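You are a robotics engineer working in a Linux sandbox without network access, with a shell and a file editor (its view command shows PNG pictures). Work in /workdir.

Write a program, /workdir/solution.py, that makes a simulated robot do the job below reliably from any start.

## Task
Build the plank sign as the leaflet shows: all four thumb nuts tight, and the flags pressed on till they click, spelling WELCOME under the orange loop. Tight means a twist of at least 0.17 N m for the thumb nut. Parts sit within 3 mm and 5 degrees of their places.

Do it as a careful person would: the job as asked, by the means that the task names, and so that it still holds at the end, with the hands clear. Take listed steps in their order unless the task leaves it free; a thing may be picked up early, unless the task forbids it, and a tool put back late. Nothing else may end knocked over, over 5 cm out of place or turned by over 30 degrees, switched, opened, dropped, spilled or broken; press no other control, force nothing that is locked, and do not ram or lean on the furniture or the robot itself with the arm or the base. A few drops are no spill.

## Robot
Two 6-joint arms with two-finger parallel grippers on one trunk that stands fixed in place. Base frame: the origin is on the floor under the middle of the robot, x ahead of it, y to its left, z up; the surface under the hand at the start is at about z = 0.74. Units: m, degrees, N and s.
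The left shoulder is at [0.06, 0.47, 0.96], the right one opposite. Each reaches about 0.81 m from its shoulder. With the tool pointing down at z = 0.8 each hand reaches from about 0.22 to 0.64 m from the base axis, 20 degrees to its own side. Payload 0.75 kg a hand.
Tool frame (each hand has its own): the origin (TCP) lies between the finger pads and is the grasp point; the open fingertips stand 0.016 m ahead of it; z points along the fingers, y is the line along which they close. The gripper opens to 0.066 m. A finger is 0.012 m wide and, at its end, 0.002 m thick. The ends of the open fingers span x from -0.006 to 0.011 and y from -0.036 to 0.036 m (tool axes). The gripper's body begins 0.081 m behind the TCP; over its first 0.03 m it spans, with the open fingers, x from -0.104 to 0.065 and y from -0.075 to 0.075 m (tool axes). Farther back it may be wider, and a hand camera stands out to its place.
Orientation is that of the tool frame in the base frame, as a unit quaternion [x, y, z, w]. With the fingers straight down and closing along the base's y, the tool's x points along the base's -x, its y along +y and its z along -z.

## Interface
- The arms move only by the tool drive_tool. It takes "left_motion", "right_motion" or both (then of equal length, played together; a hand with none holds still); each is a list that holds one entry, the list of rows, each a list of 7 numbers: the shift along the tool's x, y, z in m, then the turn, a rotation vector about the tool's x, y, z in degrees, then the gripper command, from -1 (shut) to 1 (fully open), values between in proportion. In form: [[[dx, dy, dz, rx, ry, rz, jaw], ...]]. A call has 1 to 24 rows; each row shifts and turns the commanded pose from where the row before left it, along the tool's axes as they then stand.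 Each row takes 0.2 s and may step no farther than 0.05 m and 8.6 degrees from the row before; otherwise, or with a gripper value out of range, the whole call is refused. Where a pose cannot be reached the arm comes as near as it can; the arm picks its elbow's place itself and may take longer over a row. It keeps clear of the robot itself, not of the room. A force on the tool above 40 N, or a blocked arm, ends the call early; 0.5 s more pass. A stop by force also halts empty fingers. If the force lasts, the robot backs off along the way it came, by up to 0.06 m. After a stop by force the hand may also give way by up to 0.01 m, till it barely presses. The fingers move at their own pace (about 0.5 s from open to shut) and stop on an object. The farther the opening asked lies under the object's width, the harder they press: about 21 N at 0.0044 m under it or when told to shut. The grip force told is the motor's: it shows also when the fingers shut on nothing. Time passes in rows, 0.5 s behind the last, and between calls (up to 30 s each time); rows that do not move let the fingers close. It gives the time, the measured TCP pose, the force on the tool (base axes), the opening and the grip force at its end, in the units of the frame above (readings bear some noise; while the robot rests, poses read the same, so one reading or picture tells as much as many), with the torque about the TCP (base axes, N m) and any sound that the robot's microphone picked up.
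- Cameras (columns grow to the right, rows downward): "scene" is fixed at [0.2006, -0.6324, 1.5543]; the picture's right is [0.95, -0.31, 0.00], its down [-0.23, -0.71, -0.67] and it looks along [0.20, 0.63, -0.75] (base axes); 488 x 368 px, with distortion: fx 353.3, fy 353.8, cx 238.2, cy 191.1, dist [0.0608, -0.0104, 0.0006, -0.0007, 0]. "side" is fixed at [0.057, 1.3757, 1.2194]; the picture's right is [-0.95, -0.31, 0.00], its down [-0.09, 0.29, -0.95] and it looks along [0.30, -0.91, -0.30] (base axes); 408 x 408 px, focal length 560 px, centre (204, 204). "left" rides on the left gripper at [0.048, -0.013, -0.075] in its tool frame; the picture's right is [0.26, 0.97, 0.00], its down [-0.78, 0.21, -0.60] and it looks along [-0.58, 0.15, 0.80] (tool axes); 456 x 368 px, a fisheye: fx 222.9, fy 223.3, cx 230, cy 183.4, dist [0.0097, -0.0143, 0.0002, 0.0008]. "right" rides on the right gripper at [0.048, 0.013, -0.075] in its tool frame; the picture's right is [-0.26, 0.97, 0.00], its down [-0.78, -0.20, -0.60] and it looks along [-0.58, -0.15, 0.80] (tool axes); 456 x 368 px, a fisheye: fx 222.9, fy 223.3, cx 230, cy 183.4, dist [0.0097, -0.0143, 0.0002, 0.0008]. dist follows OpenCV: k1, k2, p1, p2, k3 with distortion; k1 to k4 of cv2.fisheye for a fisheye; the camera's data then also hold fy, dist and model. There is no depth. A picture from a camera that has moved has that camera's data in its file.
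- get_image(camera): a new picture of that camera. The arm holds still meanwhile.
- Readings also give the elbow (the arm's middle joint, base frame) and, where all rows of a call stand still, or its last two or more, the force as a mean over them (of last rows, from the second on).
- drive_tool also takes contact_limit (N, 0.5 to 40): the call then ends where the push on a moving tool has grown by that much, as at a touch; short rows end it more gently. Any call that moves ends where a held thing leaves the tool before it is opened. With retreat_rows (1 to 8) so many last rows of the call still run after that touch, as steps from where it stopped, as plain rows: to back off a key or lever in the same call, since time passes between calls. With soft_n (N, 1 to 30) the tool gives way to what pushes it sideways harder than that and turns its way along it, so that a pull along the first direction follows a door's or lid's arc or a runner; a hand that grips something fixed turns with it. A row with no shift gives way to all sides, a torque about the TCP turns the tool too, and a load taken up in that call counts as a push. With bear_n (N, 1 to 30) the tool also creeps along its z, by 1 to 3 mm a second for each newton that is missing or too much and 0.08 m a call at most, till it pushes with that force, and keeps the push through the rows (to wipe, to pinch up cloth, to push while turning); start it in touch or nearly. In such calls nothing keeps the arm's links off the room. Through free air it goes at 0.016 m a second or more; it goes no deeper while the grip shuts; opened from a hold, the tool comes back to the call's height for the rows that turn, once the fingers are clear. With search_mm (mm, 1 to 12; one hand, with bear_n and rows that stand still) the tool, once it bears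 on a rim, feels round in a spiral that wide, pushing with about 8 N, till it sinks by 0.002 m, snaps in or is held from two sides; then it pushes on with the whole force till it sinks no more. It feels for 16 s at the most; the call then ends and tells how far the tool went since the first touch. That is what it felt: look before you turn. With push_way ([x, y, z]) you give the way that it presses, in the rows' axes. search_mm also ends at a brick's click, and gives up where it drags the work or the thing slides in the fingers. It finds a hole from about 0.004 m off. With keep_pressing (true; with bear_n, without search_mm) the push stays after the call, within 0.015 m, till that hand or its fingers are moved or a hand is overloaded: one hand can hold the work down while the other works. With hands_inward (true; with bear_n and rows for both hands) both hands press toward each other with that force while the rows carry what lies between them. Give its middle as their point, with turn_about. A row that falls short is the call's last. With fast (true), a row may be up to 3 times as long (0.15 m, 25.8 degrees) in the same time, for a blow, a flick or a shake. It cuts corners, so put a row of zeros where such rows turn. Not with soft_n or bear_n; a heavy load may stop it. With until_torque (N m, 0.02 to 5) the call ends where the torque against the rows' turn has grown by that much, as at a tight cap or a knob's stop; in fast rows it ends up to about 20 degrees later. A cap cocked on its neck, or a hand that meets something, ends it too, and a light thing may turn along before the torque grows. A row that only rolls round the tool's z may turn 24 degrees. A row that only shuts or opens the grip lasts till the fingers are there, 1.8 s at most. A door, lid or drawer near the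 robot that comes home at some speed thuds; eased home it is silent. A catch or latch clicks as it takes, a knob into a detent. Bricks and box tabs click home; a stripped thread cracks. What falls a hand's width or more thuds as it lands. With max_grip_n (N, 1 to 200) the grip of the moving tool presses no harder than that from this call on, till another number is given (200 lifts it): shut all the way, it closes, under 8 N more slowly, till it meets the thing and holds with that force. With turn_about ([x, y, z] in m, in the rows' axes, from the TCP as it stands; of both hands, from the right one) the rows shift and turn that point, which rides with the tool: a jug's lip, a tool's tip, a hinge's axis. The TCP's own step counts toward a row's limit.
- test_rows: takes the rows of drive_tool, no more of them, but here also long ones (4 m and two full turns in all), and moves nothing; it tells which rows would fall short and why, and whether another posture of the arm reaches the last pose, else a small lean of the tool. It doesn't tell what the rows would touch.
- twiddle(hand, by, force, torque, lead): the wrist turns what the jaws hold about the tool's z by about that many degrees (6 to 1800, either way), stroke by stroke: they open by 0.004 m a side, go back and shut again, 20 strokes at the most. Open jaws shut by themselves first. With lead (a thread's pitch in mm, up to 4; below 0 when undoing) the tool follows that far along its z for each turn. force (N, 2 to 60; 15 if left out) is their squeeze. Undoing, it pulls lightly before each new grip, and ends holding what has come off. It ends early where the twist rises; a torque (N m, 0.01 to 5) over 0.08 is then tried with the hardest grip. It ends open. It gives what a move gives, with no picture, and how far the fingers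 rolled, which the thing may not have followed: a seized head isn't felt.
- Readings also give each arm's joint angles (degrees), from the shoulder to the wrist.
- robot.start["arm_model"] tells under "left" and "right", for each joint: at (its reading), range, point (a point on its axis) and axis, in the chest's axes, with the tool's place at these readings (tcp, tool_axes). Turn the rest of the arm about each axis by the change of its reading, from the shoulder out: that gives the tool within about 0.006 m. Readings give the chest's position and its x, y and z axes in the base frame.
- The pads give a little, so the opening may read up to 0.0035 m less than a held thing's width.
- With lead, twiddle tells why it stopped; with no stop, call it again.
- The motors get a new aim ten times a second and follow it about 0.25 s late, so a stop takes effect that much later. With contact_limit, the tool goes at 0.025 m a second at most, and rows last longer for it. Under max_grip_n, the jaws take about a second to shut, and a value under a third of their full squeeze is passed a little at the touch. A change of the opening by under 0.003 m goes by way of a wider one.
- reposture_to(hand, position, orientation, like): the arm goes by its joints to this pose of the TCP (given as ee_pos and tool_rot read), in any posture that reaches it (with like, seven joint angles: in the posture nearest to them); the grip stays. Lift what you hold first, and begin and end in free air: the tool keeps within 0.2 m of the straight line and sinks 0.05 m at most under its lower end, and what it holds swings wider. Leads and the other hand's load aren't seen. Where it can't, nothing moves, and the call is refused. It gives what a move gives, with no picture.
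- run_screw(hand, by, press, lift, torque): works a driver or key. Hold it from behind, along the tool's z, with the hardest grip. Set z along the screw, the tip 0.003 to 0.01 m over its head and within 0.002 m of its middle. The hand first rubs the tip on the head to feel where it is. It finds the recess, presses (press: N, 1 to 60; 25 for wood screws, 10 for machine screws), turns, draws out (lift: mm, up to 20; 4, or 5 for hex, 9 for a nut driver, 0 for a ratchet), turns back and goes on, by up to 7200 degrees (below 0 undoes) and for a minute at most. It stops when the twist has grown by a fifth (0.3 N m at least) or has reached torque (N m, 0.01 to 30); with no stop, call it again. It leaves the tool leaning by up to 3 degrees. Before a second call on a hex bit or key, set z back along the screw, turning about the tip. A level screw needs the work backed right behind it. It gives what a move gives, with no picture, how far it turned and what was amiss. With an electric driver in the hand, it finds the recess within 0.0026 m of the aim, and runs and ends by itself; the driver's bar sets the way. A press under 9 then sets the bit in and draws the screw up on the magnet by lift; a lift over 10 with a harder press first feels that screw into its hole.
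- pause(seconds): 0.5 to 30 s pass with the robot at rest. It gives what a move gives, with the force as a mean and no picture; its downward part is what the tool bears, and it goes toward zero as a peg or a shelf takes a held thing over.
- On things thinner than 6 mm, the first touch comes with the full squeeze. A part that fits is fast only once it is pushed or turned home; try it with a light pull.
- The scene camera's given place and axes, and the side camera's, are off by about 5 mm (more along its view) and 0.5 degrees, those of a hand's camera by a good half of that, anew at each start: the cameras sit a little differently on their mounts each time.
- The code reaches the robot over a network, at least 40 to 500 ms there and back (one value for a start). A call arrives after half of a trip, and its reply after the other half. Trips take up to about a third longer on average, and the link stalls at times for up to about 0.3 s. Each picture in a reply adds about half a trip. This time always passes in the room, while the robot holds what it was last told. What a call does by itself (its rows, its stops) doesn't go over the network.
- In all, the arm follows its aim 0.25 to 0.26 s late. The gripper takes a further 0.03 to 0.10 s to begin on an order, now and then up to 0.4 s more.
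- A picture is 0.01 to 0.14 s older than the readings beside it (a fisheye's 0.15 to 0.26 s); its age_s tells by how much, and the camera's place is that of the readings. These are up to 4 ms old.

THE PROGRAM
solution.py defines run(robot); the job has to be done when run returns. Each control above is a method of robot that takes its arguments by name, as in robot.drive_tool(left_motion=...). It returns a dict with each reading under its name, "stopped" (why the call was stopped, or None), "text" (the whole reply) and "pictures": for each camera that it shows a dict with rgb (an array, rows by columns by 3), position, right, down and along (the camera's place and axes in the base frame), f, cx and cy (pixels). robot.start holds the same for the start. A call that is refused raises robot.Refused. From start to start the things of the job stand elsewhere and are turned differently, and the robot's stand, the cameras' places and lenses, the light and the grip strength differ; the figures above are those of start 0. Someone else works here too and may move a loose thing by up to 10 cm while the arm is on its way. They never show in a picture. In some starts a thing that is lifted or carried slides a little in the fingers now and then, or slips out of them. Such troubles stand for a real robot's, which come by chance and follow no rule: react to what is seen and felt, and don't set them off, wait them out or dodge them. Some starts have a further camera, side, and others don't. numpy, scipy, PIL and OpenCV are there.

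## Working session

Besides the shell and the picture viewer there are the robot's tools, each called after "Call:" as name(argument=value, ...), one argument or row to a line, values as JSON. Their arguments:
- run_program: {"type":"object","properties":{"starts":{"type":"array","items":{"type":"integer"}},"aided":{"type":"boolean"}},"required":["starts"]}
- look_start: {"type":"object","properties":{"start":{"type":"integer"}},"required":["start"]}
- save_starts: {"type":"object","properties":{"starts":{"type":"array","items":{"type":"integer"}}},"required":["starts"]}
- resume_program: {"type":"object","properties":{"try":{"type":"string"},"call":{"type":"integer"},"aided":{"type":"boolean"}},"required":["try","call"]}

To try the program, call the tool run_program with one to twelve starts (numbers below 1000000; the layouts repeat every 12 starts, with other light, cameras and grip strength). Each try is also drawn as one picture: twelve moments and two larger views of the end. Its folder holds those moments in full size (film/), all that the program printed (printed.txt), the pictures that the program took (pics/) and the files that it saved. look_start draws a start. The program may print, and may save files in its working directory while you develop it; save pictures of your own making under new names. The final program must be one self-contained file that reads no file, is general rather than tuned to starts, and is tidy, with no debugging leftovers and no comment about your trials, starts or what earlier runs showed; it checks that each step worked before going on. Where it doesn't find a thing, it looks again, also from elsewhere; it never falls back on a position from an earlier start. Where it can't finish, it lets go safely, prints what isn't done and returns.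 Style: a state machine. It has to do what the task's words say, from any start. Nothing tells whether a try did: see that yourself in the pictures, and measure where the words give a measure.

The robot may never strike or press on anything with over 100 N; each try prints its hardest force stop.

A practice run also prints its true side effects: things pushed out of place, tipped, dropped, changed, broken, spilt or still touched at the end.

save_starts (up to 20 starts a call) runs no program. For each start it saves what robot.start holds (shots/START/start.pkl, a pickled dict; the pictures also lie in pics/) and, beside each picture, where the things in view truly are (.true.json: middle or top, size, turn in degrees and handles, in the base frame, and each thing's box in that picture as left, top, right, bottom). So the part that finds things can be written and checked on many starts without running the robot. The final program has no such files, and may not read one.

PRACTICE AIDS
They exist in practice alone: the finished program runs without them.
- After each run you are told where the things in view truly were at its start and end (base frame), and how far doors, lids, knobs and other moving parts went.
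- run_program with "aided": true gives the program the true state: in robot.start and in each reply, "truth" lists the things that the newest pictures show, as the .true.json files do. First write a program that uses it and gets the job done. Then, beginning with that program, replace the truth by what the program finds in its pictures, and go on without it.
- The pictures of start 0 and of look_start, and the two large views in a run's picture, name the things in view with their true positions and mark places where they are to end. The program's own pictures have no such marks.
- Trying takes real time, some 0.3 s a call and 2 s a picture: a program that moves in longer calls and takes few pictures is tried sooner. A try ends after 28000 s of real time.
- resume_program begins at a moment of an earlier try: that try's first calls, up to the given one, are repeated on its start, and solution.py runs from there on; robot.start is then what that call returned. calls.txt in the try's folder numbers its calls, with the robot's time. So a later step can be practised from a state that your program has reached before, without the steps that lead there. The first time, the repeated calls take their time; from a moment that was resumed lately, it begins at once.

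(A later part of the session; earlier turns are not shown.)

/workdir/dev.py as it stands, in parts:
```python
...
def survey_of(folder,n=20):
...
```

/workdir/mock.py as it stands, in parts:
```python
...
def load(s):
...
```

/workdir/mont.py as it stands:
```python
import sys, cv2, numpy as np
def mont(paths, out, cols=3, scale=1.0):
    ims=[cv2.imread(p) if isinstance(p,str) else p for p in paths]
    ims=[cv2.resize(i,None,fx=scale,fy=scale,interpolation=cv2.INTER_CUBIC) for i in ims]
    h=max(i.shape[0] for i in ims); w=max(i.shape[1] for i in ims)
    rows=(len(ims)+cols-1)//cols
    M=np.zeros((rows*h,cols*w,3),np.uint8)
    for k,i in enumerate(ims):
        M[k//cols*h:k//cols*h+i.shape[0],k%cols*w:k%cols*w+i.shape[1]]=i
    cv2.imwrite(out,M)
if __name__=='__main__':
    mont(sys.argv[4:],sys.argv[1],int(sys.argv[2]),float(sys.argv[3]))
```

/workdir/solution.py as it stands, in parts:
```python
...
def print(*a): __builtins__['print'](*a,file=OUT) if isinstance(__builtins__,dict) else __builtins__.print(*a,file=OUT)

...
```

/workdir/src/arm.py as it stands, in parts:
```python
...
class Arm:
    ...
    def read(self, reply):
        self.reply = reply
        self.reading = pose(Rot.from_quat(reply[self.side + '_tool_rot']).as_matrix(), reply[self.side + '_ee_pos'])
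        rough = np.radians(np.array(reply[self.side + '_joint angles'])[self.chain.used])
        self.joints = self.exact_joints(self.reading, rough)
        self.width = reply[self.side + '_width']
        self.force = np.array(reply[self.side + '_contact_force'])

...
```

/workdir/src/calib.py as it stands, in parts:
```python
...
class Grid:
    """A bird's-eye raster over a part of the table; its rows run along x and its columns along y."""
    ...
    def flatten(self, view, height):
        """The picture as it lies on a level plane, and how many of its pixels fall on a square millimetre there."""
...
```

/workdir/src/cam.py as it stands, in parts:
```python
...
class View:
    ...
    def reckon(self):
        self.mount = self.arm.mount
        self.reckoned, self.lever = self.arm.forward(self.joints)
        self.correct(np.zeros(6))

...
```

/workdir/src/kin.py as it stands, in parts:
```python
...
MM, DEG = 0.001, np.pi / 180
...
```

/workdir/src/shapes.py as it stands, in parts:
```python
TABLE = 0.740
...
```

```bash
cd /workdir && cat src/job.py
```

```text
SURVEY = {'left': [(0.33, 0.05, -20, -15), (0.42, 0.06, -30, 20), (0.46, 0.17, -30, -10), (0.40, 0.20, 70, -15),
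                   (0.50, 0.36, 0, 10), (0.50, 0.60, 0, 10), (0.44, 0.60, 0, -15), (0.33, 0.60, 0, -15),
                   (0.44, 0.38, -90, -15), (0.33, 0.33, 0, -15)],
          'right': [(0.33, -0.05, 20, -15), (0.40, -0.04, 30, 20), (0.45, -0.15, 25, -10), (0.40, -0.20, -70, -15),
                    (0.50, -0.17, 10, 20), (0.50, -0.40, 0, 20), (0.46, -0.42, 0, -10), (0.33, -0.42, 0, -15),
                    (0.42, -0.30, 90, -15), (0.33, -0.24, 0, -15)]}
SURVEY_HEIGHT = TABLE + 0.18
SLACK, MOST_PULLS, MOST_SETBACKS = 16 * MM, 7, 20
STROKE, TIGHT = 163 * DEG, 0.25

Fitting = namedtuple('Fitting', 'posts hover sink sweep yaw rounds leeway in_hand on_seat')
PLANK_FITTING = Fitting(STUD_HEIGHT, (5 * MM, 13 * MM), 12 * MM, 4 * MM, 1.2 * DEG, 6, (0.45, 0.45, 1, 0.4, 0.4, 0.13),
                        (1.5, 0.5, 0.7, 1, 6, 1), (0.3, 0.3, 0.05, 0.2, 0.03, 0.08))
FITTINGS = {PLANK: PLANK_FITTING, ARROW: PLANK_FITTING._replace(posts=DOWEL_HEIGHT),
            STRAP: Fitting(14 * MM, (5 * MM, 5 * MM), 7 * MM, 3 * MM, 1.5 * DEG, 4, (0.45, 0.45, 1, 0.5, 0.5, 0.4),
                           (1.5, 0.5, 0.7, 1, 6, 1), (0.3, 0.3, 0.05, 0.2, 0.2, 0.3)),
            NUT: Fitting(9 * MM, (5 * MM, 5 * MM), 6 * MM, 2.5 * MM, 0, 3, (0.4, 0.4, 1, 0.4, 0.4, 4),
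                         (1.5, 0.5, 0.7, 0.3, 0.3, 0.01), (0.3, 0.3, 0.05, 0.2, 0.2, 0.01)),
            FLAG: Fitting(PEG_HEIGHT, (4 * MM, 4 * MM), 6 * MM, 2.5 * MM, 0, 3, (0.45, 0.45, 1, 0.5, 0.5, 0.8),
                          (1.5, 0.5, 0.7, 1, 2, 1.5), (0.3, 0.3, 0.05, 0.2, 0.2, 2))}


class Builder:
    """The state machine. Each state is a method that does its step, checks it and returns the next state."""

    def __init__(self, robot):
        self.robot = robot
        self.arms = [Arm(robot, side) for side in ('left', 'right')]
        self.scene = Scene()
        self.planner = Planner(self.scene, self.arms)
        self.todo = list(LEAFLET)
        self.calibrated = False
        self.setbacks = self.pulls = self.pushes = self.clicks = 0
        self.pull = self.transfer = self.arm = self.part = self.seat = self.origin = self.watch = None

    def run(self, state):
        while state:
            try:
                state = state()
            except (Trouble, self.robot.Refused) as trouble:
                print(f'{state.__name__}: {trouble}')
                self.setbacks += 1
                state = self.recover if self.setbacks < MOST_SETBACKS + 2 else self.report

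    # Seeing

    def other(self, arm):
        return self.arms[arm is self.arms[0]]

    def look(self, arm, thing, watcher=None, extra=()):
        """Takes a picture and fits a thing to it, together with what sits on it and what the hand holds."""
        views = [arm.picture()]
        if watcher:
            views.append(watcher.picture())
            views[1].spread = UNITS * ((2, 2, 1.5, 0.2, 0.2, 0.2) if self.watch else (4, 4, 3, 0.4, 0.4, 0.5))
            views[1].reckoned = self.watch.tool if self.watch else views[1].reckoned
            self.watch = views[1]
        group = [thing] + (self.scene.mounted if thing is self.scene.board else []) + list(extra)
        fitted = group + [arm.held] * bool(arm.held)
        others = [each for each in self.scene.things if each not in fitted] + arm.bodies
        thing.expect_resting((6, 6, 2, 0.25, 0.25, {BOARD: 1.5, NUT: 0.01, FLAG: 4}.get(thing.shape, 2)))
        jump(views[0], group, fitted + others)
        adjust(views, fitted, (12, 8, 5, 3, 3), others)
        support = sum(each.support for each in group)
        if support < 5 or sum(each.support * each.match for each in group) < 0.4 * support:
            raise Trouble(f'the {thing.name} is not where it was')
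        return views[0]

    def gaps(self):
        """How far the held part's two ends are from their places on the board."""
        part = self.part
        view = self.look(self.arm, self.scene.board, self.other(self.arm) if part.shape in (PLANK, ARROW) else None)
        ends = lift((part.shape.holes or [(0, 0)])[0] * np.array([[1], [-1]]))
        return apply(inv(self.scene.board.T) @ part.seen_in(view), ends) - apply(self.seat, ends)

    # Moving

    def grasp(self, arm, thing, grasp):
        """Brings the fingers round a thing, looking on the way down, and shuts them; gives its pose in the hand."""
        def above(height):
            return raised(level(thing.T), height) @ grasp.T

        self.other(arm).park()
        arm.aim_jaws(OPENING)
        arm.travel(above(HOVER))
        self.look(arm, thing)
        arm.aim_jaws(grasp.opening)
        for _ in range(3):
            arm.settle(above(grasp.depth + 6 * MM))
            self.look(arm, thing)
            if np.linalg.norm((above(0) - arm.tool)[:2, 3]) < 2.5 * MM:
                break
        arm.settle(above(0), (1, 1, 1, 0.5, 0.5, 0.5), 4 * MM)
        in_hand = inv(arm.tool) @ thing.T
        self.shut(arm, thing, grasp.width)
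        return in_hand

    @staticmethod
    def shut(arm, thing, width):
        arm.grip(0)
        if not width - 4.5 * MM < arm.width < width + 2 * MM:
            raise Trouble(f'the fingers missed the {thing.name}')

    def hover(self, *heights):
        """The tool's pose that holds the part over its seat with its two ends at these heights."""
        holes = self.part.shape.holes
        slant = (heights[0] - heights[-1]) / (holes[-1][0] - holes[0][0]) if len(holes) > 1 else 0
        over = self.scene.board.T @ raised(self.seat, np.mean(heights)) @ pose(rotation([0, slant, 0]))
        return over @ inv(self.part.local)

    def centre(self, heights):
        """Brings the held part's holes over their posts."""
        for _ in range(4):
            self.arm.creep(self.hover(*heights), FITTINGS[self.part.shape].leeway)
            gaps = self.gaps()
            if np.linalg.norm(gaps[:, :2], axis=1).max() < 1.2 * MM and np.abs(gaps[:, 2] - heights).max() < 2.5 * MM:
                break
        return gaps

    def lay_down(self, place):
        arm, part = self.arm, self.part
        arm.travel(raised(place, 8 * MM) @ inv(part.local))
        arm.settle(raised(place, 0.5 * MM) @ inv(part.local), step=3 * MM)
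        self.let_go()
        part.lay(place)

    def let_go(self):
        """Opens the fingers; the part is then a loose one where the hand had it."""
        arm, part = self.arm, self.part
        if arm.held:
            part.local, part.parent, arm.held = part.T, None, None
        arm.grip(min(self.transfer.grasp.opening, arm.width + 13 * MM))

    def expect_on_seat(self, height, doubt):
        self.part.parent = self.scene.board
        self.part.expect(raised(self.seat, height), (1.5, 1.5, doubt, 0.5, 0.3, 10 * FITTINGS[self.part.shape].on_seat[5]))

    def regrip(self):
        """Opens round the nut, turns the hand back, sets it on the stud's axis and shuts it again."""
        arm, nut = self.arm, self.part
        arm.resume(True)
        arm.grip(0.037)
        arm.roll_to(-STROKE)
        self.expect_on_seat(np.clip(nut.local[2, 3] - self.seat[2, 3], 0, 6 * MM), 2)
        self.look(arm, self.scene.board, extra=[nut])
        if np.linalg.norm((nut.local - self.seat)[:2, 3]) > 4 * MM:
            raise Trouble('the nut is not on its stud')
        tips = (self.scene.board.T @ self.seat)[:3, 3] - 9.5 * MM * UP
        arm.creep(fingertips_at(tips, heading(arm.tool) / DEG, 0, 0), (0.7, 0.7, 1, 0.6, 0.6, 5))
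        self.shut(arm, nut, 2 * NUT.radius)

    # States

    def survey(self):
        """Takes pictures of the whole table, each time from slightly other places, and finds what is still needed."""
        views, names = [], [name for name, _ in self.todo]
        x_shift, y_shift = ring(0.02, 5)[self.setbacks % 5] * (self.setbacks > 0)
        for arm in self.arms:
            self.other(arm).park()
            arm.aim_jaws(OPENING)
            for x, y, yaw, pitch in SURVEY[arm.side]:
                T = down((x + x_shift, y + y_shift, SURVEY_HEIGHT), yaw, pitch)
                if arm.posture(T) is not None:
                    arm.move(T, 0.045)
                    views.append(arm.picture())
                    views[-1].spread = WANDER
        if not self.calibrated:
            for arm in self.arms:
                arm.mount = pose(None, mount_shift([view for view in views if view.arm is arm])) @ arm.nominal_mount
            align_pictures(self.arms, views)
        for arm in self.arms:
            arm.wood = table_tint([view for view in views if view.arm is arm])
        self.scene.find(views, names)
        for reaches in ((16, 10, 6), (6, 4, 3)):
            unknown = {} if self.calibrated else dict.fromkeys(self.arms, CALIBRATION)
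            for arm, errors in adjust(views, self.scene.things + [self.scene.tray], reaches, shared=unknown).items():
                arm.errors = arm.errors + errors
            for view in views:
                view.reckon()
        self.scene.sift(names)
        self.calibrated, self.pull = True, None
        return self.choose

    def choose(self):
        """Picks what to do next for the first step of the leaflet that is not done."""
        if not self.todo:
            return self.inspect
        scene, (name, seat) = self.scene, self.todo[0]
        parts = [part for part in scene.loose if part.name == name]
        if not parts:
            raise Trouble(f'the {name} is not to be seen')
        astray = Bench(scene, self.arms).astray if self.pulls < MOST_PULLS else 0
        if astray > SLACK * (3 if scene.mounted else 1):
            return self.make_way
        target = Thing(name, SHAPES[name], scene.board.T @ seat)
        for part in parts:
            if scene.is_threaded(part, seat, FITTINGS[part.shape].posts):
                self.begin(self.planner.on_seat(part, seat))
                return self.return_to_nut if part.shape is NUT else self.verify
        for part in scene.loose:
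            if part not in parts and target.distance(apply(part.T, lift(part.shape.outline))).min() < 0:
                return self.begin(self.planner.aside(part, shunned=[scene.board]))
        transfer = self.planner.to_seat(parts, seat)
        return self.make_way if not transfer and astray > SLACK else self.begin(transfer)

    def begin(self, transfer):
        if not transfer or not np.isfinite(transfer.cost):
            raise Trouble(f'no hand has a way to go on with the {self.todo[0][0]}')
        self.transfer, self.arm, self.part = transfer, transfer.arm, transfer.part
        self.seat = inv(self.scene.board.T) @ transfer.place
        self.origin, self.watch, self.pushes, self.clicks = self.part.T, None, 0, self.arm.clicks
        return self.fetch

    def make_way(self):
        """Plans the board's way to where the hands reach it, and takes a part out of that way if one lies in it."""
        bench = Bench(self.scene, self.arms)
        self.pull = self.pull or bench.plan()
        parts, met = bench.in_the_way(self.pull.swept)
        if not met.any():
            return self.drag
        swept = [Thing('board', BOARD, flat(x, y, TABLE, turn / DEG)) for x, y, turn in self.pull.swept]
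        for part in (part for part, near in zip(parts, met) if near):
            transfer = self.planner.aside(part, shunned=swept)
            if transfer:
                return self.begin(transfer)
        return self.drag

    def drag(self):
        """Draws the board along by one of its studs."""
        (arm, stud, grasp, path, _), board = self.pull, self.scene.board
        self.pull, self.pulls = None, self.pulls + 1
        self.grasp(arm, board, grasp)
        height, joints = board.T[2, 3], [arm.goal]
        path = trail(np.r_[board.T[:2, 3], heading(board.T)][None], stud, turned_by(path[-1], stud))[1:, 0]
        for x, y, turn in path:
            joints += arm.line(flat(x, y, height, turn / DEG) @ grasp.T, 5 * MM, joints[-1])
        arm.follow(joints[1:])
        board.local = arm.tool @ inv(grasp.T)
        arm.ease()
        arm.grip(grasp.opening)
        arm.follow(arm.way_up(CLEAR + 0.04))
        self.look(arm, board)
        return self.choose

    def fetch(self):
        """Takes up a part."""
        arm, part, grasp = self.arm, self.part, self.transfer.grasp
        in_hand = self.grasp(arm, part, grasp)
        self.origin = part.T
        offset = difference(in_hand, inv(grasp.T)) * [1, 0, 1, 0, part.shape is not NUT, 0]
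        part.parent, arm.held = arm, part
        part.expect(shifted(inv(grasp.T), offset), FITTINGS[part.shape].in_hand)
        return self.present if self.transfer.mounts else self.relay

    def relay(self):
        """Lays the part down on a free spot, to be taken anew."""
        self.lay_down(self.transfer.place)
        return self.choose

    def present(self):
        """Carries the part over its seat; the other hand's camera comes to watch a plank's far end."""
        arm, part = self.arm, self.part
        arm.travel(self.hover(CLEAR + 0.004 - (self.scene.board.T @ self.seat)[2, 3] + part.shape.height))
        if part.shape in (PLANK, ARROW):
            watcher, to_camera = self.other(arm), unit(arm.tool[:3, 0] * [1, 1, 0])
            spot = part.T[:3, 3] + 0.245 * to_camera + [0.015, 0, 0]
            watcher.aim_jaws(3 * MM)
            watcher.travel(down(lift(spot[:2], TABLE + 0.11)))
        part.expect(part.local, np.array(FITTINGS[part.shape].in_hand) * [2, 1, 2, 1, 1, 1])
        self.gaps()
        if part.support < 5 or part.match < 0.3:
            raise Trouble(f'the {part.name} does not sit in the hand as it should')
        return self.thread

    def thread(self):
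        """Works the part's holes onto their posts."""
        arm, part, fitting = self.arm, self.part, FITTINGS[self.part.shape]
        on = np.zeros(2, bool)
        for _ in range(7):
            part.expect(part.local, fitting.in_hand)
            if on.any() and part.shape is not STRAP:
                heights = fitting.posts + np.where(on, -8 * MM, 3 * MM)
                arm.move(self.hover(*heights), 3 * MM)
                lowest = self.centre(heights)[:, 2].mean()
                arm.wiggle(np.clip(lowest - 6 * MM, 2 * MM, 8 * MM), 3 * MM, fitting.yaw, 4)
            else:
                heights = fitting.posts + np.array(fitting.hover[::-1 if part.local[0, 0] > 0 else 1])
                arm.move(self.hover(*heights + 2 * MM), 6 * MM)
                self.gaps()
                lowest = self.centre(heights)[:, 2].min()
                arm.shift(UP * (fitting.posts + 1.5 * MM - lowest), 1.5 * MM)
                arm.wiggle(fitting.sink, fitting.sweep, fitting.yaw, fitting.rounds)
            part.expect(part.local, np.array(fitting.in_hand) * [1, 1, 2, 1, 1, 1])
            gaps = self.gaps()
            on = (gaps[:, 2] < fitting.posts - 2.2 * MM) & (np.linalg.norm(gaps[:, :2], axis=1) < 4 * MM)
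            if on.all():
                return {NUT: self.start_nut, FLAG: self.press}.get(part.shape, self.lower)
        arm.ease()
        arm.move(self.hover(fitting.posts + 0.012), 3 * MM)
        raise Trouble(f'the {part.name} does not go on')

    def lower(self):
        """Lowers a plank or a strap as far as the fingers may go, and lets it slide home."""
        self.arm.move(self.hover(DROPS[self.part.shape]), 3 * MM)
        self.let_go()
        return self.verify

    def press(self):
        """Presses the held flag onto its peg."""
        if self.arm.clicks == self.clicks:
            self.arm.bear_down(20, 0.02)
        self.arm.ease()
        self.let_go()
        return self.verify

    def push(self):
        """Presses a part that stands proud of its seat home with the shut fingertips."""
        arm, part = self.arm, self.part
        self.pushes += 1
        if self.pushes > 3:
            raise Trouble(f'the {part.name} does not go home')
        top = level(part.T) @ flat(0, 12 * MM * (part.shape is ARROW), 0)
        tips = top @ pose(self.transfer.grasp.T[:3, :3]) @ pose(None, (-PAD, 0, -TIP))
        arm.grip(0)
        arm.settle(raised(tips, 4 * MM), (0.7, 0.7, 1, 1, 1, 2))
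        arm.bear_down(20 + 4 * self.pushes if part.shape is FLAG else 12, 0.03)
        return self.verify

    def start_nut(self):
        """Turns the nut back till the hand has a whole stroke before it, and bears on it lightly."""
        self.arm.roll_to(-STROKE)
        self.arm.shift(-1.5 * MM * UP, 1 * MM)
        self.arm.held = None
        self.expect_on_seat(6 * MM, 2)
        return self.run_down

    def return_to_nut(self):
        """Takes hold of a nut that sits on its stud."""
        self.part.lay(flat(*self.part.T[:3, 3], heading(self.transfer.place) / DEG))
        self.grasp(self.arm, self.part, self.transfer.grasp)
        self.expect_on_seat(3 * MM, 2)
        self.regrip()
        return self.run_down

    def run_down(self):
        """Turns the nut stroke by stroke till it meets the strap."""
        for _ in range(12):
            if not self.arm.roll_to(STROKE, until_torque=0.08):
                return self.tighten
            self.regrip()
        raise Trouble('the nut does not take the thread')

    def tighten(self):
        """Turns the nut on in small steps till the twist is reached."""
        arm = self.arm
        for step in range(30):
            if arm.rolled > STROKE - 10 * DEG:
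                self.regrip()
            arm.roll_to(arm.rolled + 10 * DEG, 5 * DEG)
            if arm.twist > TIGHT:
                arm.ease()
                self.let_go()
                return self.verify
            if step > 3 and arm.twist < 0.04 and arm.rolled > 30 * DEG - STROKE:
                self.regrip()
                return self.run_down
        raise Trouble('the nut does not get tight')

    def verify(self):
        """Looks whether the part that was let go sits in its place."""
        arm, part, board = self.arm, self.part, self.scene.board
        if self.watch is None:
            self.other(arm).park()
        above = raised(board.T @ self.seat, HOVER) @ self.transfer.grasp.T
        arm.follow(arm.way_up(above[2, 3] - 0.015))
        arm.aim_jaws(OPENING)
        arm.travel(above)
        self.expect_on_seat(0, 3)
        self.look(arm, board, self.watch and self.watch.arm, [part])
        off = difference(part.local, self.seat)
        if part.match < 0.4 or np.linalg.norm(off[:2]) > 3 * MM or abs(off[5]) > 5 * DEG:
            raise Trouble(f'the {part.name} is not in its place')
        if part.shape is NUT and off[2] > 3 * MM:
            raise Trouble('the nut is not down on the strap')
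        silent = part.shape is FLAG and arm.clicks == self.clicks and self.pushes < 2
        if silent or off[2] > 3 * MM:
            return self.push
        self.scene.mount(part, self.seat, FITTINGS[part.shape].on_seat)
        print('done:', self.todo.pop(0)[0])
        self.pulls = 0
        return self.choose

    def recover(self):
        """Puts back what the hand carries, or lets go of what rests on something, and takes the hands away."""
        for arm in self.arms:
            arm.resume()
            part = arm.held
            if part:
                height = (inv(self.scene.board.T) @ part.T - self.seat)[2, 3]
                carried = height > FITTINGS[part.shape].posts + 3 * MM and arm.width > self.transfer.grasp.width - 5 * MM
                try:
                    self.lay_down(self.origin) if carried else self.let_go()
                finally:
                    arm.held = None
            arm.grip(min(arm.width + 13 * MM, OPENING))
            arm.park()
        return self.survey if self.setbacks < MOST_SETBACKS else self.report

    def inspect(self):
        """A last look at both halves of the sign."""
        for arm in self.arms:
            self.other(arm).park()
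            x, y = self.scene.board.T[:2, 3]
            arm.aim_jaws(OPENING)
            arm.travel(down((x + 0.01, arm.outward * max(arm.outward * y + 0.05, 0), TABLE + 0.14), 0, -10))
            self.look(arm, self.scene.board)
        return self.report

    def report(self):
        for arm in self.arms:
            try:
                arm.park()
            except (Trouble, self.robot.Refused) as trouble:
                print(f'the {arm.side} hand is not clear: {trouble}')
        print('not done: ' + ', '.join(name for name, _ in self.todo) if self.todo else 'the sign is built')


def run(robot):
    builder = Builder(robot)
    builder.run(builder.survey)
```

```bash
cd /workdir && cat dev.py mock.py w7.py old/exp/x_base.py
```

```text
import pickle,sys,glob,time,os
for f in os.environ.get('SRC','kin shapes cam fit arm calib find scene plan drag job').split():
    if os.path.exists(f'/workdir/src/{f}.py'): exec(compile(open(f'/workdir/src/{f}.py').read(),f'src/{f}.py','exec'))
from mont import mont
np.set_printoptions(precision=2,suppress=True,linewidth=200)
SC=np.array([MM]*3+[DEG]*3)
def draw(v,scale=2,gam=.8):
    im=np.ascontiguousarray(((v.rgb.clip(0,255)[:,:,::-1]/255)**gam*255*(0.55+0.45*v.clear[...,None])).astype(np.uint8)); im=cv2.resize(im,None,fx=scale,fy=scale,interpolation=cv2.INTER_CUBIC)
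    for g in getattr(v,'groups',[]):
        u=v.project(apply(inv(v.T)@g.thing.seen_in(v),g.P))
        for p,h in zip((u+.5)*scale-.5,g.hit): cv2.circle(im,(int(p[0]*16),int(p[1]*16)),12,(255,255,0) if h else (0,0,255),-1,cv2.LINE_AA,4)
    return im
def true_poses(truth):
    out=[]
    for t in truth:
        n=t['name']; x,y,z=t['centre']; yaw=t['yaw']; top=t['foot_top_z'][1]
        if 'board' in n: T=flat(x,y,.754,yaw)@pose(None,(0,-.0205,0)); s=BOARD
        elif 'black' in n: T=flat(x,y,z if t['tilt'] else top-.0075,yaw)@pose(None,(-.0085,0,0)); s=ARROW
        elif 'plank' in n: T=flat(x,y,top,yaw); s=PLANK
        elif 'strap' in n: T=flat(x,y,top,yaw+90); s=STRAP
        elif 'nut' in n: T=flat(x,y,top,yaw); s=NUT
        else: T=flat(x,y,top,yaw)@pose(None,(0,.003,0)); s=FLAG
        out.append((n,s,T))
    return out
class Replay:
        s.log=pickle.load(open(path,'rb')); s.start=s.log[0]['start']
    def views(s,arms):
        for i,l in enumerate(s.log[1:]):
            if l['kind']=='get_image':
                h=l['args']['camera']
                if h in arms:
                    v=View(l['reply']['pictures'][h],arms[h]); v.truth=l['reply'].get('truth'); v.index=i; yield v
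            elif 'reply' in l and 'left_ee_pos' in l['reply']:
                for a in arms.values(): a.read(l['reply'])
def survey_of(folder,n=20):
    rp=Replay(folder+'/log.pkl'); arms={h:Arm(rp,h) for h in('left','right')}; views=[]
    for v in rp.views(arms):
        views.append(v)
        if len(views)==n: break
    for a in arms.values(): a.mount=pose(None,mount_shift([v for v in views if v.arm is a]))@a.nominal_mount
    for v in views: v.reckon()
    truth={}
    for tr in [rp.start.get('truth')]+[v.truth for v in views]:
        for t in tr or []: truth[t['name'],tuple(t['centre'])]=t
    return list(arms.values()),views,true_poses(truth.values())
exec(open('dev.py').read())
class Fake(Builder):
    def say(s,x): s.out.append(x)
    def drag(s):
        arm,stud,g,path,sw=s.pull; b=s.scene.board; s.pull=None; s.pulls+=1; s.paths.append(path)
        ok=all(arm.posture(raised(flat(x,y,.754,t/DEG),h)@g.T) is not None for x,y,t in path for h in (0,)) and arm.posture(raised(b.T,HOVER)@g.T) is not None
        x,y,t=path[-1]+rng.normal(size=3)*[.002,.002,.015]; b.lay(flat(x,y,.754,t/DEG))
        s.say(f'pull{arm.side[0]}{tilt(g):.0f}{"" if ok else "BAD"}(room {Bench(s.scene,s.arms).room(path).min()/MM:.0f} ->{x/MM:.0f},{y/MM:.0f},{t/DEG:.0f})'); return s.choose
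    def fetch(s):
        t=s.transfer; p=s.part; s.n+=1
        if s.n>60: s.say('LOOP'); return None
        g=t.grasp; flags=('' if g.opening-g.width>.0155 else 'n' if g.depth>.0041 else 's')
        s.say(f'{p.name[:2]}{"=" if t.mounts else ">"}{s.arm.side[0]}{tilt(g):.0f}{flags}:{t.cost:.0f}')
        if t.mounts: s.scene.mount(p,s.seat,FITTINGS[p.shape].on_seat); s.todo.pop(0)
        else: p.lay(t.place); s.spots.append(Thing(p.name,p.shape,t.place))
        return s.choose
    def inspect(s): return None
    def recover(s): s.say('FAIL'); return None
def tilt(g): return np.degrees(np.arccos(np.clip(-g.T[2,2],-1,1)))
rng=np.random.default_rng(1)
def picture(b,first):
    im=np.full((330,620,3),255,np.uint8); px=lambda p:(np.stack([330-p[...,1]*450,(0.85-p[...,0])*450],-1)).round().astype(np.int32)
    for t,c in [(t,(0,0,0)) for t in first+[b.scene.tray,b.scene.rack]]+[(Thing('',BOARD,flat(x,y,0,a/DEG)),(230,200,160)) for p in b.paths for x,y,a in p[3::3]]+[(b.scene.board,(200,0,0))]+[(t,(0,0,255)) for t in b.spots]:
        cv2.polylines(im,[px(apply(t.T,lift(t.shape.outline)))],True,c,1)
    return im
def load(s):
    rp=Replay(f'runs/021_start{s}/log.pkl'); rp.Refused=Trouble; b=Fake(rp); d=pickle.load(open(f'v/scene{s}.pkl','rb')); b.out=[]; b.paths=[]; b.spots=[]; b.n=0
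    for a,e in zip(b.arms,d['errors']): a.errors=e
    sc=b.scene
    for n,T in d['things']:
        if n=='board': sc.board=Thing(n,BOARD,T)
        elif n=='tray': sc.tray=Thing(n,TRAY,level(T,TRAY_RIM))
        else: sc.loose.append(Thing(n,SHAPES[n],T))
    sc.rack=sc.rack_under([p for p in sc.loose if p.shape in LONG and p.T[2,3]>RAILS]); return b
if __name__=='__main__':
  for s in sys.argv[1:]:
    b=load(s); first=[Thing(t.name,t.shape,t.T) for t in b.scene.things]; t0=time.time(); b.run(b.choose)
    print(s,f'{time.time()-t0:.0f}s',b.n,' '.join(b.out),flush=True); cv2.imwrite(f'v/p{s}.png',picture(b,first))
import os; os.environ['SRC']='kin shapes cam fit arm calib find scene'
exec(open('dev.py').read())
nm=dict(W='orange l',E='cream',L='purple l',C='green l',O='yellow',M='pink')
def err(t,truth):
    key=nm.get(t.name,t.name); sym={PLANK:2,STRAP:2,NUT:0}.get(t.shape,1); T=t.T
    c=[(np.linalg.norm((T-u)[:2,3]),u) for n,s,u in truth if key in n]
    if not c: return '?'
    d,u=min(c,key=lambda x:x[0])
    return f"{d/MM:.0f}/{(T-u)[2,3]/MM:.0f}/{abs(wrapped((heading(T)-heading(u))*sym)/sym/DEG) if sym else 0:.0f}"
for s in sys.argv[1:]:
    arms,views,truth=survey_of(f'runs/021_start{s}'); t0=time.time()
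    for a,e in zip(arms,pickle.load(open(f'v/cal{s}.pkl','rb'))): a.errors=e
    for v in views: v.reckon(); v.spread=WANDER
    for a in arms: a.wood=table_tint([v for v in views if v.arm is a])
    sc=Scene(); names=[n for n,_ in LEAFLET]; sc.find(views,names); t1=time.time()
    for reaches in ((16,10,6),(6,4,3)):
        c=adjust(views,sc.things+[sc.tray],reaches,shared={a:CALIBRATION for a in arms})
        for a in arms: a.errors+=c[a]
        for v in views: v.reckon()
    print(s,f'{t1-t0:.0f}s {time.time()-t1:.0f}s tray {sc.tray.T[2,3]:.4f} {sc.tray.match:.2f} |',' '.join(f'{t.name[:2]} {getattr(t,"score",0):.2f} m{t.match:.2f} {err(t,truth)};' for t in sc.things),flush=True)
    sc.sift(names)
    pickle.dump(dict(errors=[a.errors for a in arms],things=[(t.name,t.T) for t in sc.things+[sc.tray]]),open(f'v/scene{s}.pkl','wb'))
import pickle, time
np.set_printoptions(precision=2,suppress=True,linewidth=200)
SC=np.array([MM]*3+[DEG]*3)
CALIBRATION = np.r_[[3 * DEG] * 6, [3 * MM] * 3, [1 * MM] * 3]
LOG=[]
OUT=open('out.txt','w',buffering=1)
def print(*a): __builtins__['print'](*a,file=OUT) if isinstance(__builtins__,dict) else __builtins__.print(*a,file=OUT)

class Spy:
    def __init__(s,r): s.r=r; s.start=r.start; s.Refused=r.Refused; s.truth=r.start.get('truth'); s.say=False; LOG.append(dict(kind='start',start=r.start))
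    def __getattr__(s,n):
        def f(**k):
            o=getattr(s.r,n)(**k)
            if 'truth' in o and n=='get_image': s.truth=o['truth']
            LOG.append(dict(kind=n,args=k,reply=o))
            t=' ; '.join(x for x in o['text'].split('\n') if not x.startswith(('left_','right_','clock','chest','left joints','right joints','stops so far','stopped in')))
            if n!='get_image' and (t or o['stopped']): print('  >',n,t,'|',o['stopped'])
            return o
        return f
def truth_things(truth):
    out=[]
    for t in truth:
        n=t['name']; x,y,z=t['centre']; yaw=t['yaw']; top=t['foot_top_z'][1]
        if 'board' in n: T=flat(x,y,.754,yaw)@pose(None,(0,-.0205,0)); s=BOARD
        elif 'black' in n: T=flat(x,y,top-.0075,yaw)@pose(None,(-.0085,0,0)); s=ARROW
        elif 'plank' in n: T=flat(x,y,top,yaw); s=PLANK
        elif 'strap' in n: T=flat(x,y,top,yaw+90); s=STRAP
        elif 'nut' in n: T=flat(x,y,top,yaw); s=NUT
        else: T=flat(x,y,top,yaw); s=FLAG
        if t['tilt']: continue
        th=Thing(n,s); th.expect(T,3,3,.5,.05,.05,1); th.true=T
        out.append(th)
    return out
SURVEY={'left':[(.36,.06,-20),(.46,.17,-30),(.50,.38,0),(.50,.62,0),(.33,.62,0),(.33,.36,0),(.42,.32,-90),(.40,.2,70)],
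        'right':[(.36,-.06,20),(.46,-.17,30),(.50,-.42,0),(.33,-.42,0),(.33,-.22,0),(.40,-.25,90),(.40,-.2,-70)]}
def park(a): a.move(down([.3,.45*a.outward,.98]),.045)
def survey(robot):
    arms={h:Arm(robot,h) for h in('left','right')}; views={}
    park(arms['right'])
    for h,a in arms.items():
        views[h]=[]
        for x,y,yaw in SURVEY[h]:
            try: a.move(down([x,y,.92],yaw,-15),.045)
            except Trouble as e: print(e); continue
            views[h].append(a.picture())
        park(a)
    return arms,views
def calibrate(arms,views,things):
    for h,a in arms.items():
        sh=mount_shift(views[h]); a.mount=pose(None,sh)@a.nominal_mount
        keep=[t.spread for t in things]
        for t in things: t.spread=t.spread*.02
        for v in views[h]: v.reckon(); v.spread=SC*[.7,.7,.7,.15,.15,.15]
        a.errors+=adjust(views[h],things,(30,20,12,8,5),shared={a:CALIBRATION})[a]
        for t,k in zip(things,keep): t.spread=k
        for v in views[h]: v.reckon()
    c=adjust(views['left']+views['right'],things,(6,4,3),shared={a:CALIBRATION for a in arms.values()})
    for a in arms.values():
        a.errors+=c[a]; print(a.side,'mount',(a.mount-a.nominal_mount)[:3,3]/MM,a.errors[:6]/DEG,a.errors[6:]/MM)
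    print([(t.name[:6],round(float(t.match),2)) for t in things])
def save(): pickle.dump(LOG,open('log.pkl','wb'))
def setup(robot):
    robot=Spy(robot); arms,views=survey(robot); things=truth_things(robot.start['truth']); t=time.time(); calibrate(arms,views,things); print('cal s',time.time()-t)
    return robot,arms['left'],arms['right'],things,{t.name:t for t in things}
def level(T): return flat(*T[:3,3],np.degrees(heading(T)))
def look(arm,things,others=(),reaches=(8,5,3,3),spread=(6,6,2,.25,.25,3),watcher=None):
    v=arm.picture(); vs=[v]
    if watcher:
        w=watcher.picture(); vs.append(w); old=getattr(watcher,'last',None)
        if old is not None and np.abs(old.joints-w.joints).max()<.05*DEG: w.reckoned=old.tool; w.spread=SC*[2,2,1.5,.2,.2,.2]
        else: w.spread=SC*[4,4,3,.4,.4,.5]
        watcher.last=w
    for t in things:
        if t.parent is None: t.expect(level(t.local),*spread)
    adjust(vs,things,reaches,list(others)+arm.bodies)
    cv2.imwrite(f'o{len(LOG):04d}.jpg',np.hstack([draw(v) for v in vs]))
    return v
def draw(v,scale=2,gam=.8):
    im=np.ascontiguousarray(((v.rgb[:,:,::-1]/255)**gam*255*(0.55+0.45*v.clear[...,None])).astype(np.uint8)); im=cv2.resize(im,None,fx=scale,fy=scale,interpolation=cv2.INTER_CUBIC)
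    for g in getattr(v,'groups',[]):
        u=v.project(apply(inv(v.T)@g.thing.seen_in(v),g.P))
        for p,h in zip((u+.5)*scale-.5,g.hit): cv2.circle(im,(int(p[0]*16),int(p[1]*16)),12,(255,255,0) if h else (0,0,255),-1,cv2.LINE_AA,4)
    return im
def pick(arm,t,things,grasp,opening=OPENING):
    """grasp: tool pose in the thing's frame"""
    arm.jaw=2*opening/OPENING-1
    arm.move(pose(None,UP*.06)@t.T@grasp); look(arm,[t],things,(14,8,4,3))
    for h,lee in((.018,LOOSE),(.010,LOOSE*.6)):
        arm.settle(pose(None,UP*h)@level(t.T)@grasp,lee); v=look(arm,[t],things); print('pick',t.name,round(t.match,2),difference(v.tool,level(t.T)@grasp)/SC,t.error/SC)
    arm.settle(level(t.T)@grasp,LOOSE*.7); rel=inv(arm.tool)@t.T; print('at grasp',difference(arm.tool,level(t.T)@grasp)/SC,arm.force)
    arm.grip(0); print('width',arm.width,arm.reply[arm.side+'_gripper_force'],difference(arm.tool,level(t.T)@grasp)/SC)
    t.parent=arm; arm.held=t
    return rel
```

```bash
cd /workdir && ls runs/021_start0 && ls start0/pics && cat runs/021_start0/printed.txt | head -20; ls v | head -50 | tr '\n' ' '
```

```text
calls.txt
film
film.png
log.pkl
out.txt
pics
printed.txt
solution.py
000_left.json
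000_left.png
000_right.json
000_right.png
000_scene.json
000_scene.png
000_side.json
000_side.png
T.pkl a.png b.png cal0.pkl cal1.pkl cal10.pkl cal11.pkl cal2.pkl cal2_0.pkl cal2_1.pkl cal2_10.pkl cal2_11.pkl cal2_2.pkl cal2_3.pkl cal2_4.pkl cal2_5.pkl cal2_6.pkl cal2_7.pkl cal2_8.pkl cal2_9.pkl cal3.pkl cal4.pkl cal5.pkl cal6.pkl cal7.pkl cal8.pkl cal9.pkl e0.png e1.png e10.png e11.png e2.png e3.png e4.png e5.png e6.png e7.png e8.png e9.png m0.png m1.png m10.png m11.png m2.png m3.png m4.png m5.png m6.png m7.png m8.png 
```

View /workdir/start0/pics/000_scene.png

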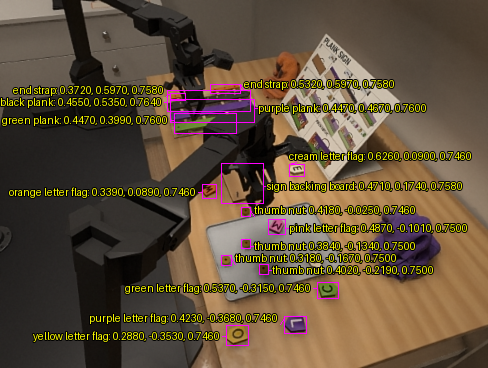

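View /workdir/v/a.png

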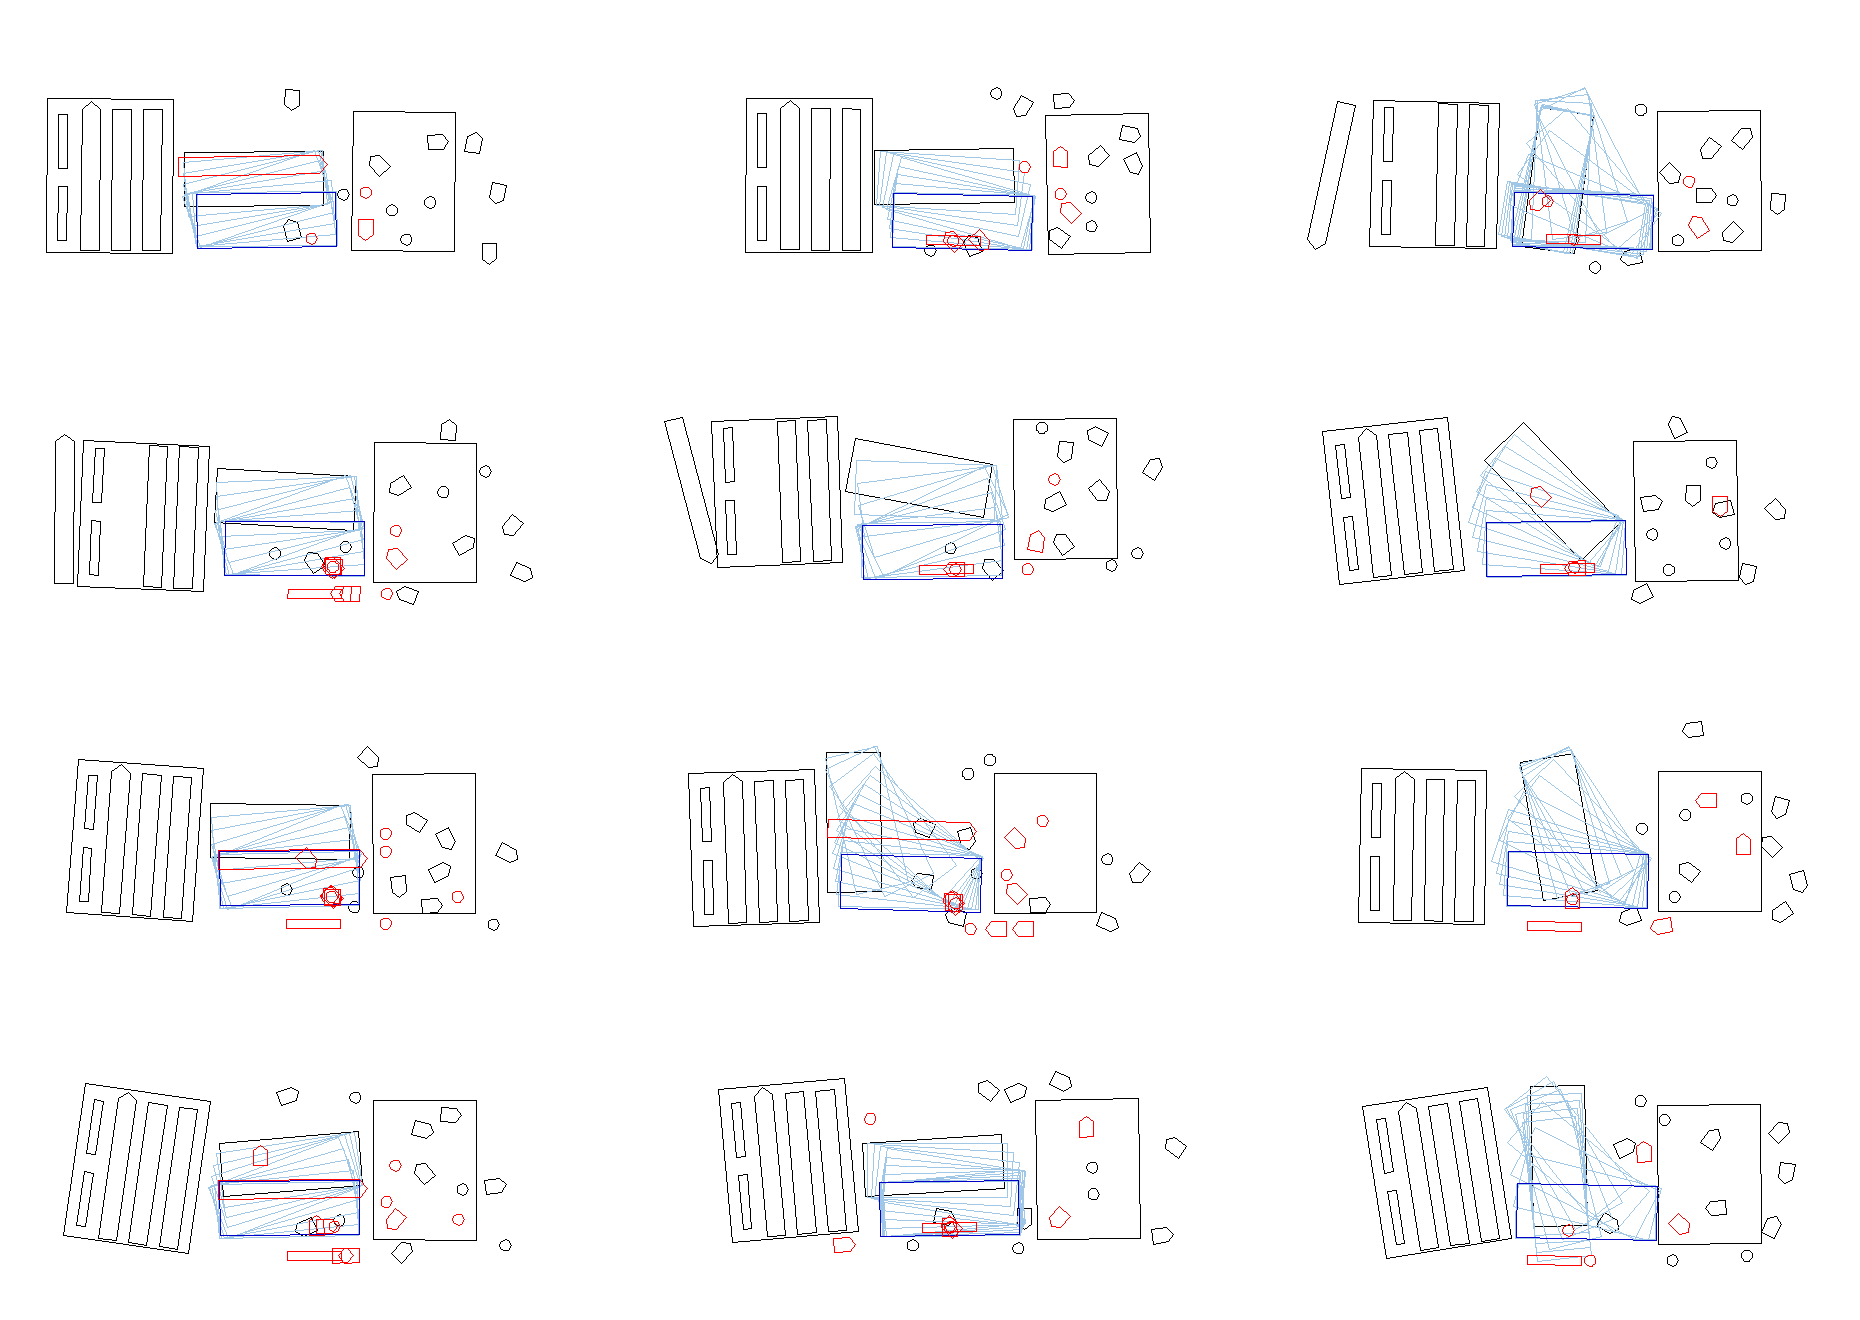

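```bash
cd /workdir && cat > w8.py <<'E'
import os; os.environ['SRC']='kin shapes cam fit arm calib find scene'
exec(open('dev.py').read())
ims=[]
for s in (0,3):
    arms,views,truth=survey_of(f'runs/021_start{s}')
    print(np.degrees(arms[0].chain.range).T)
    for a,e in zip(arms,pickle.load(open(f'v/scene{s}.pkl','rb'))['errors']): a.errors=e
    for v in views: v.reckon()
    g=Grid((0.15,-0.6),(0.75,0.8),1.1*MM); t=0;w=1e-9
    for v in views:
        im,d=g.flatten(v,TABLE+.008); t=t+im*d[...,None]**4; w=w+d[...,None]**4
    im=((t/w).clip(0,255)/255)**.7*255
    im=np.ascontiguousarray(im[::-1,::-1,::-1]).astype(np.uint8)
    for x in (.25,.3,.6): r=int((.75-x)/.0011); im[r,::6]=(255,255,0)
    ims.append(im)
cv2.imwrite('v/a.png',np.vstack(ims))
E
OMP_NUM_THREADS=1 python3 w8.py
```

```text
[[-175. -104.    2. -175. -105. -175.]
 [ 175.   70.  178.  175.  126.  175.]]
[[-175. -104.    2. -175. -105. -175.]
 [ 175.   70.  178.  175.  126.  175.]]
```

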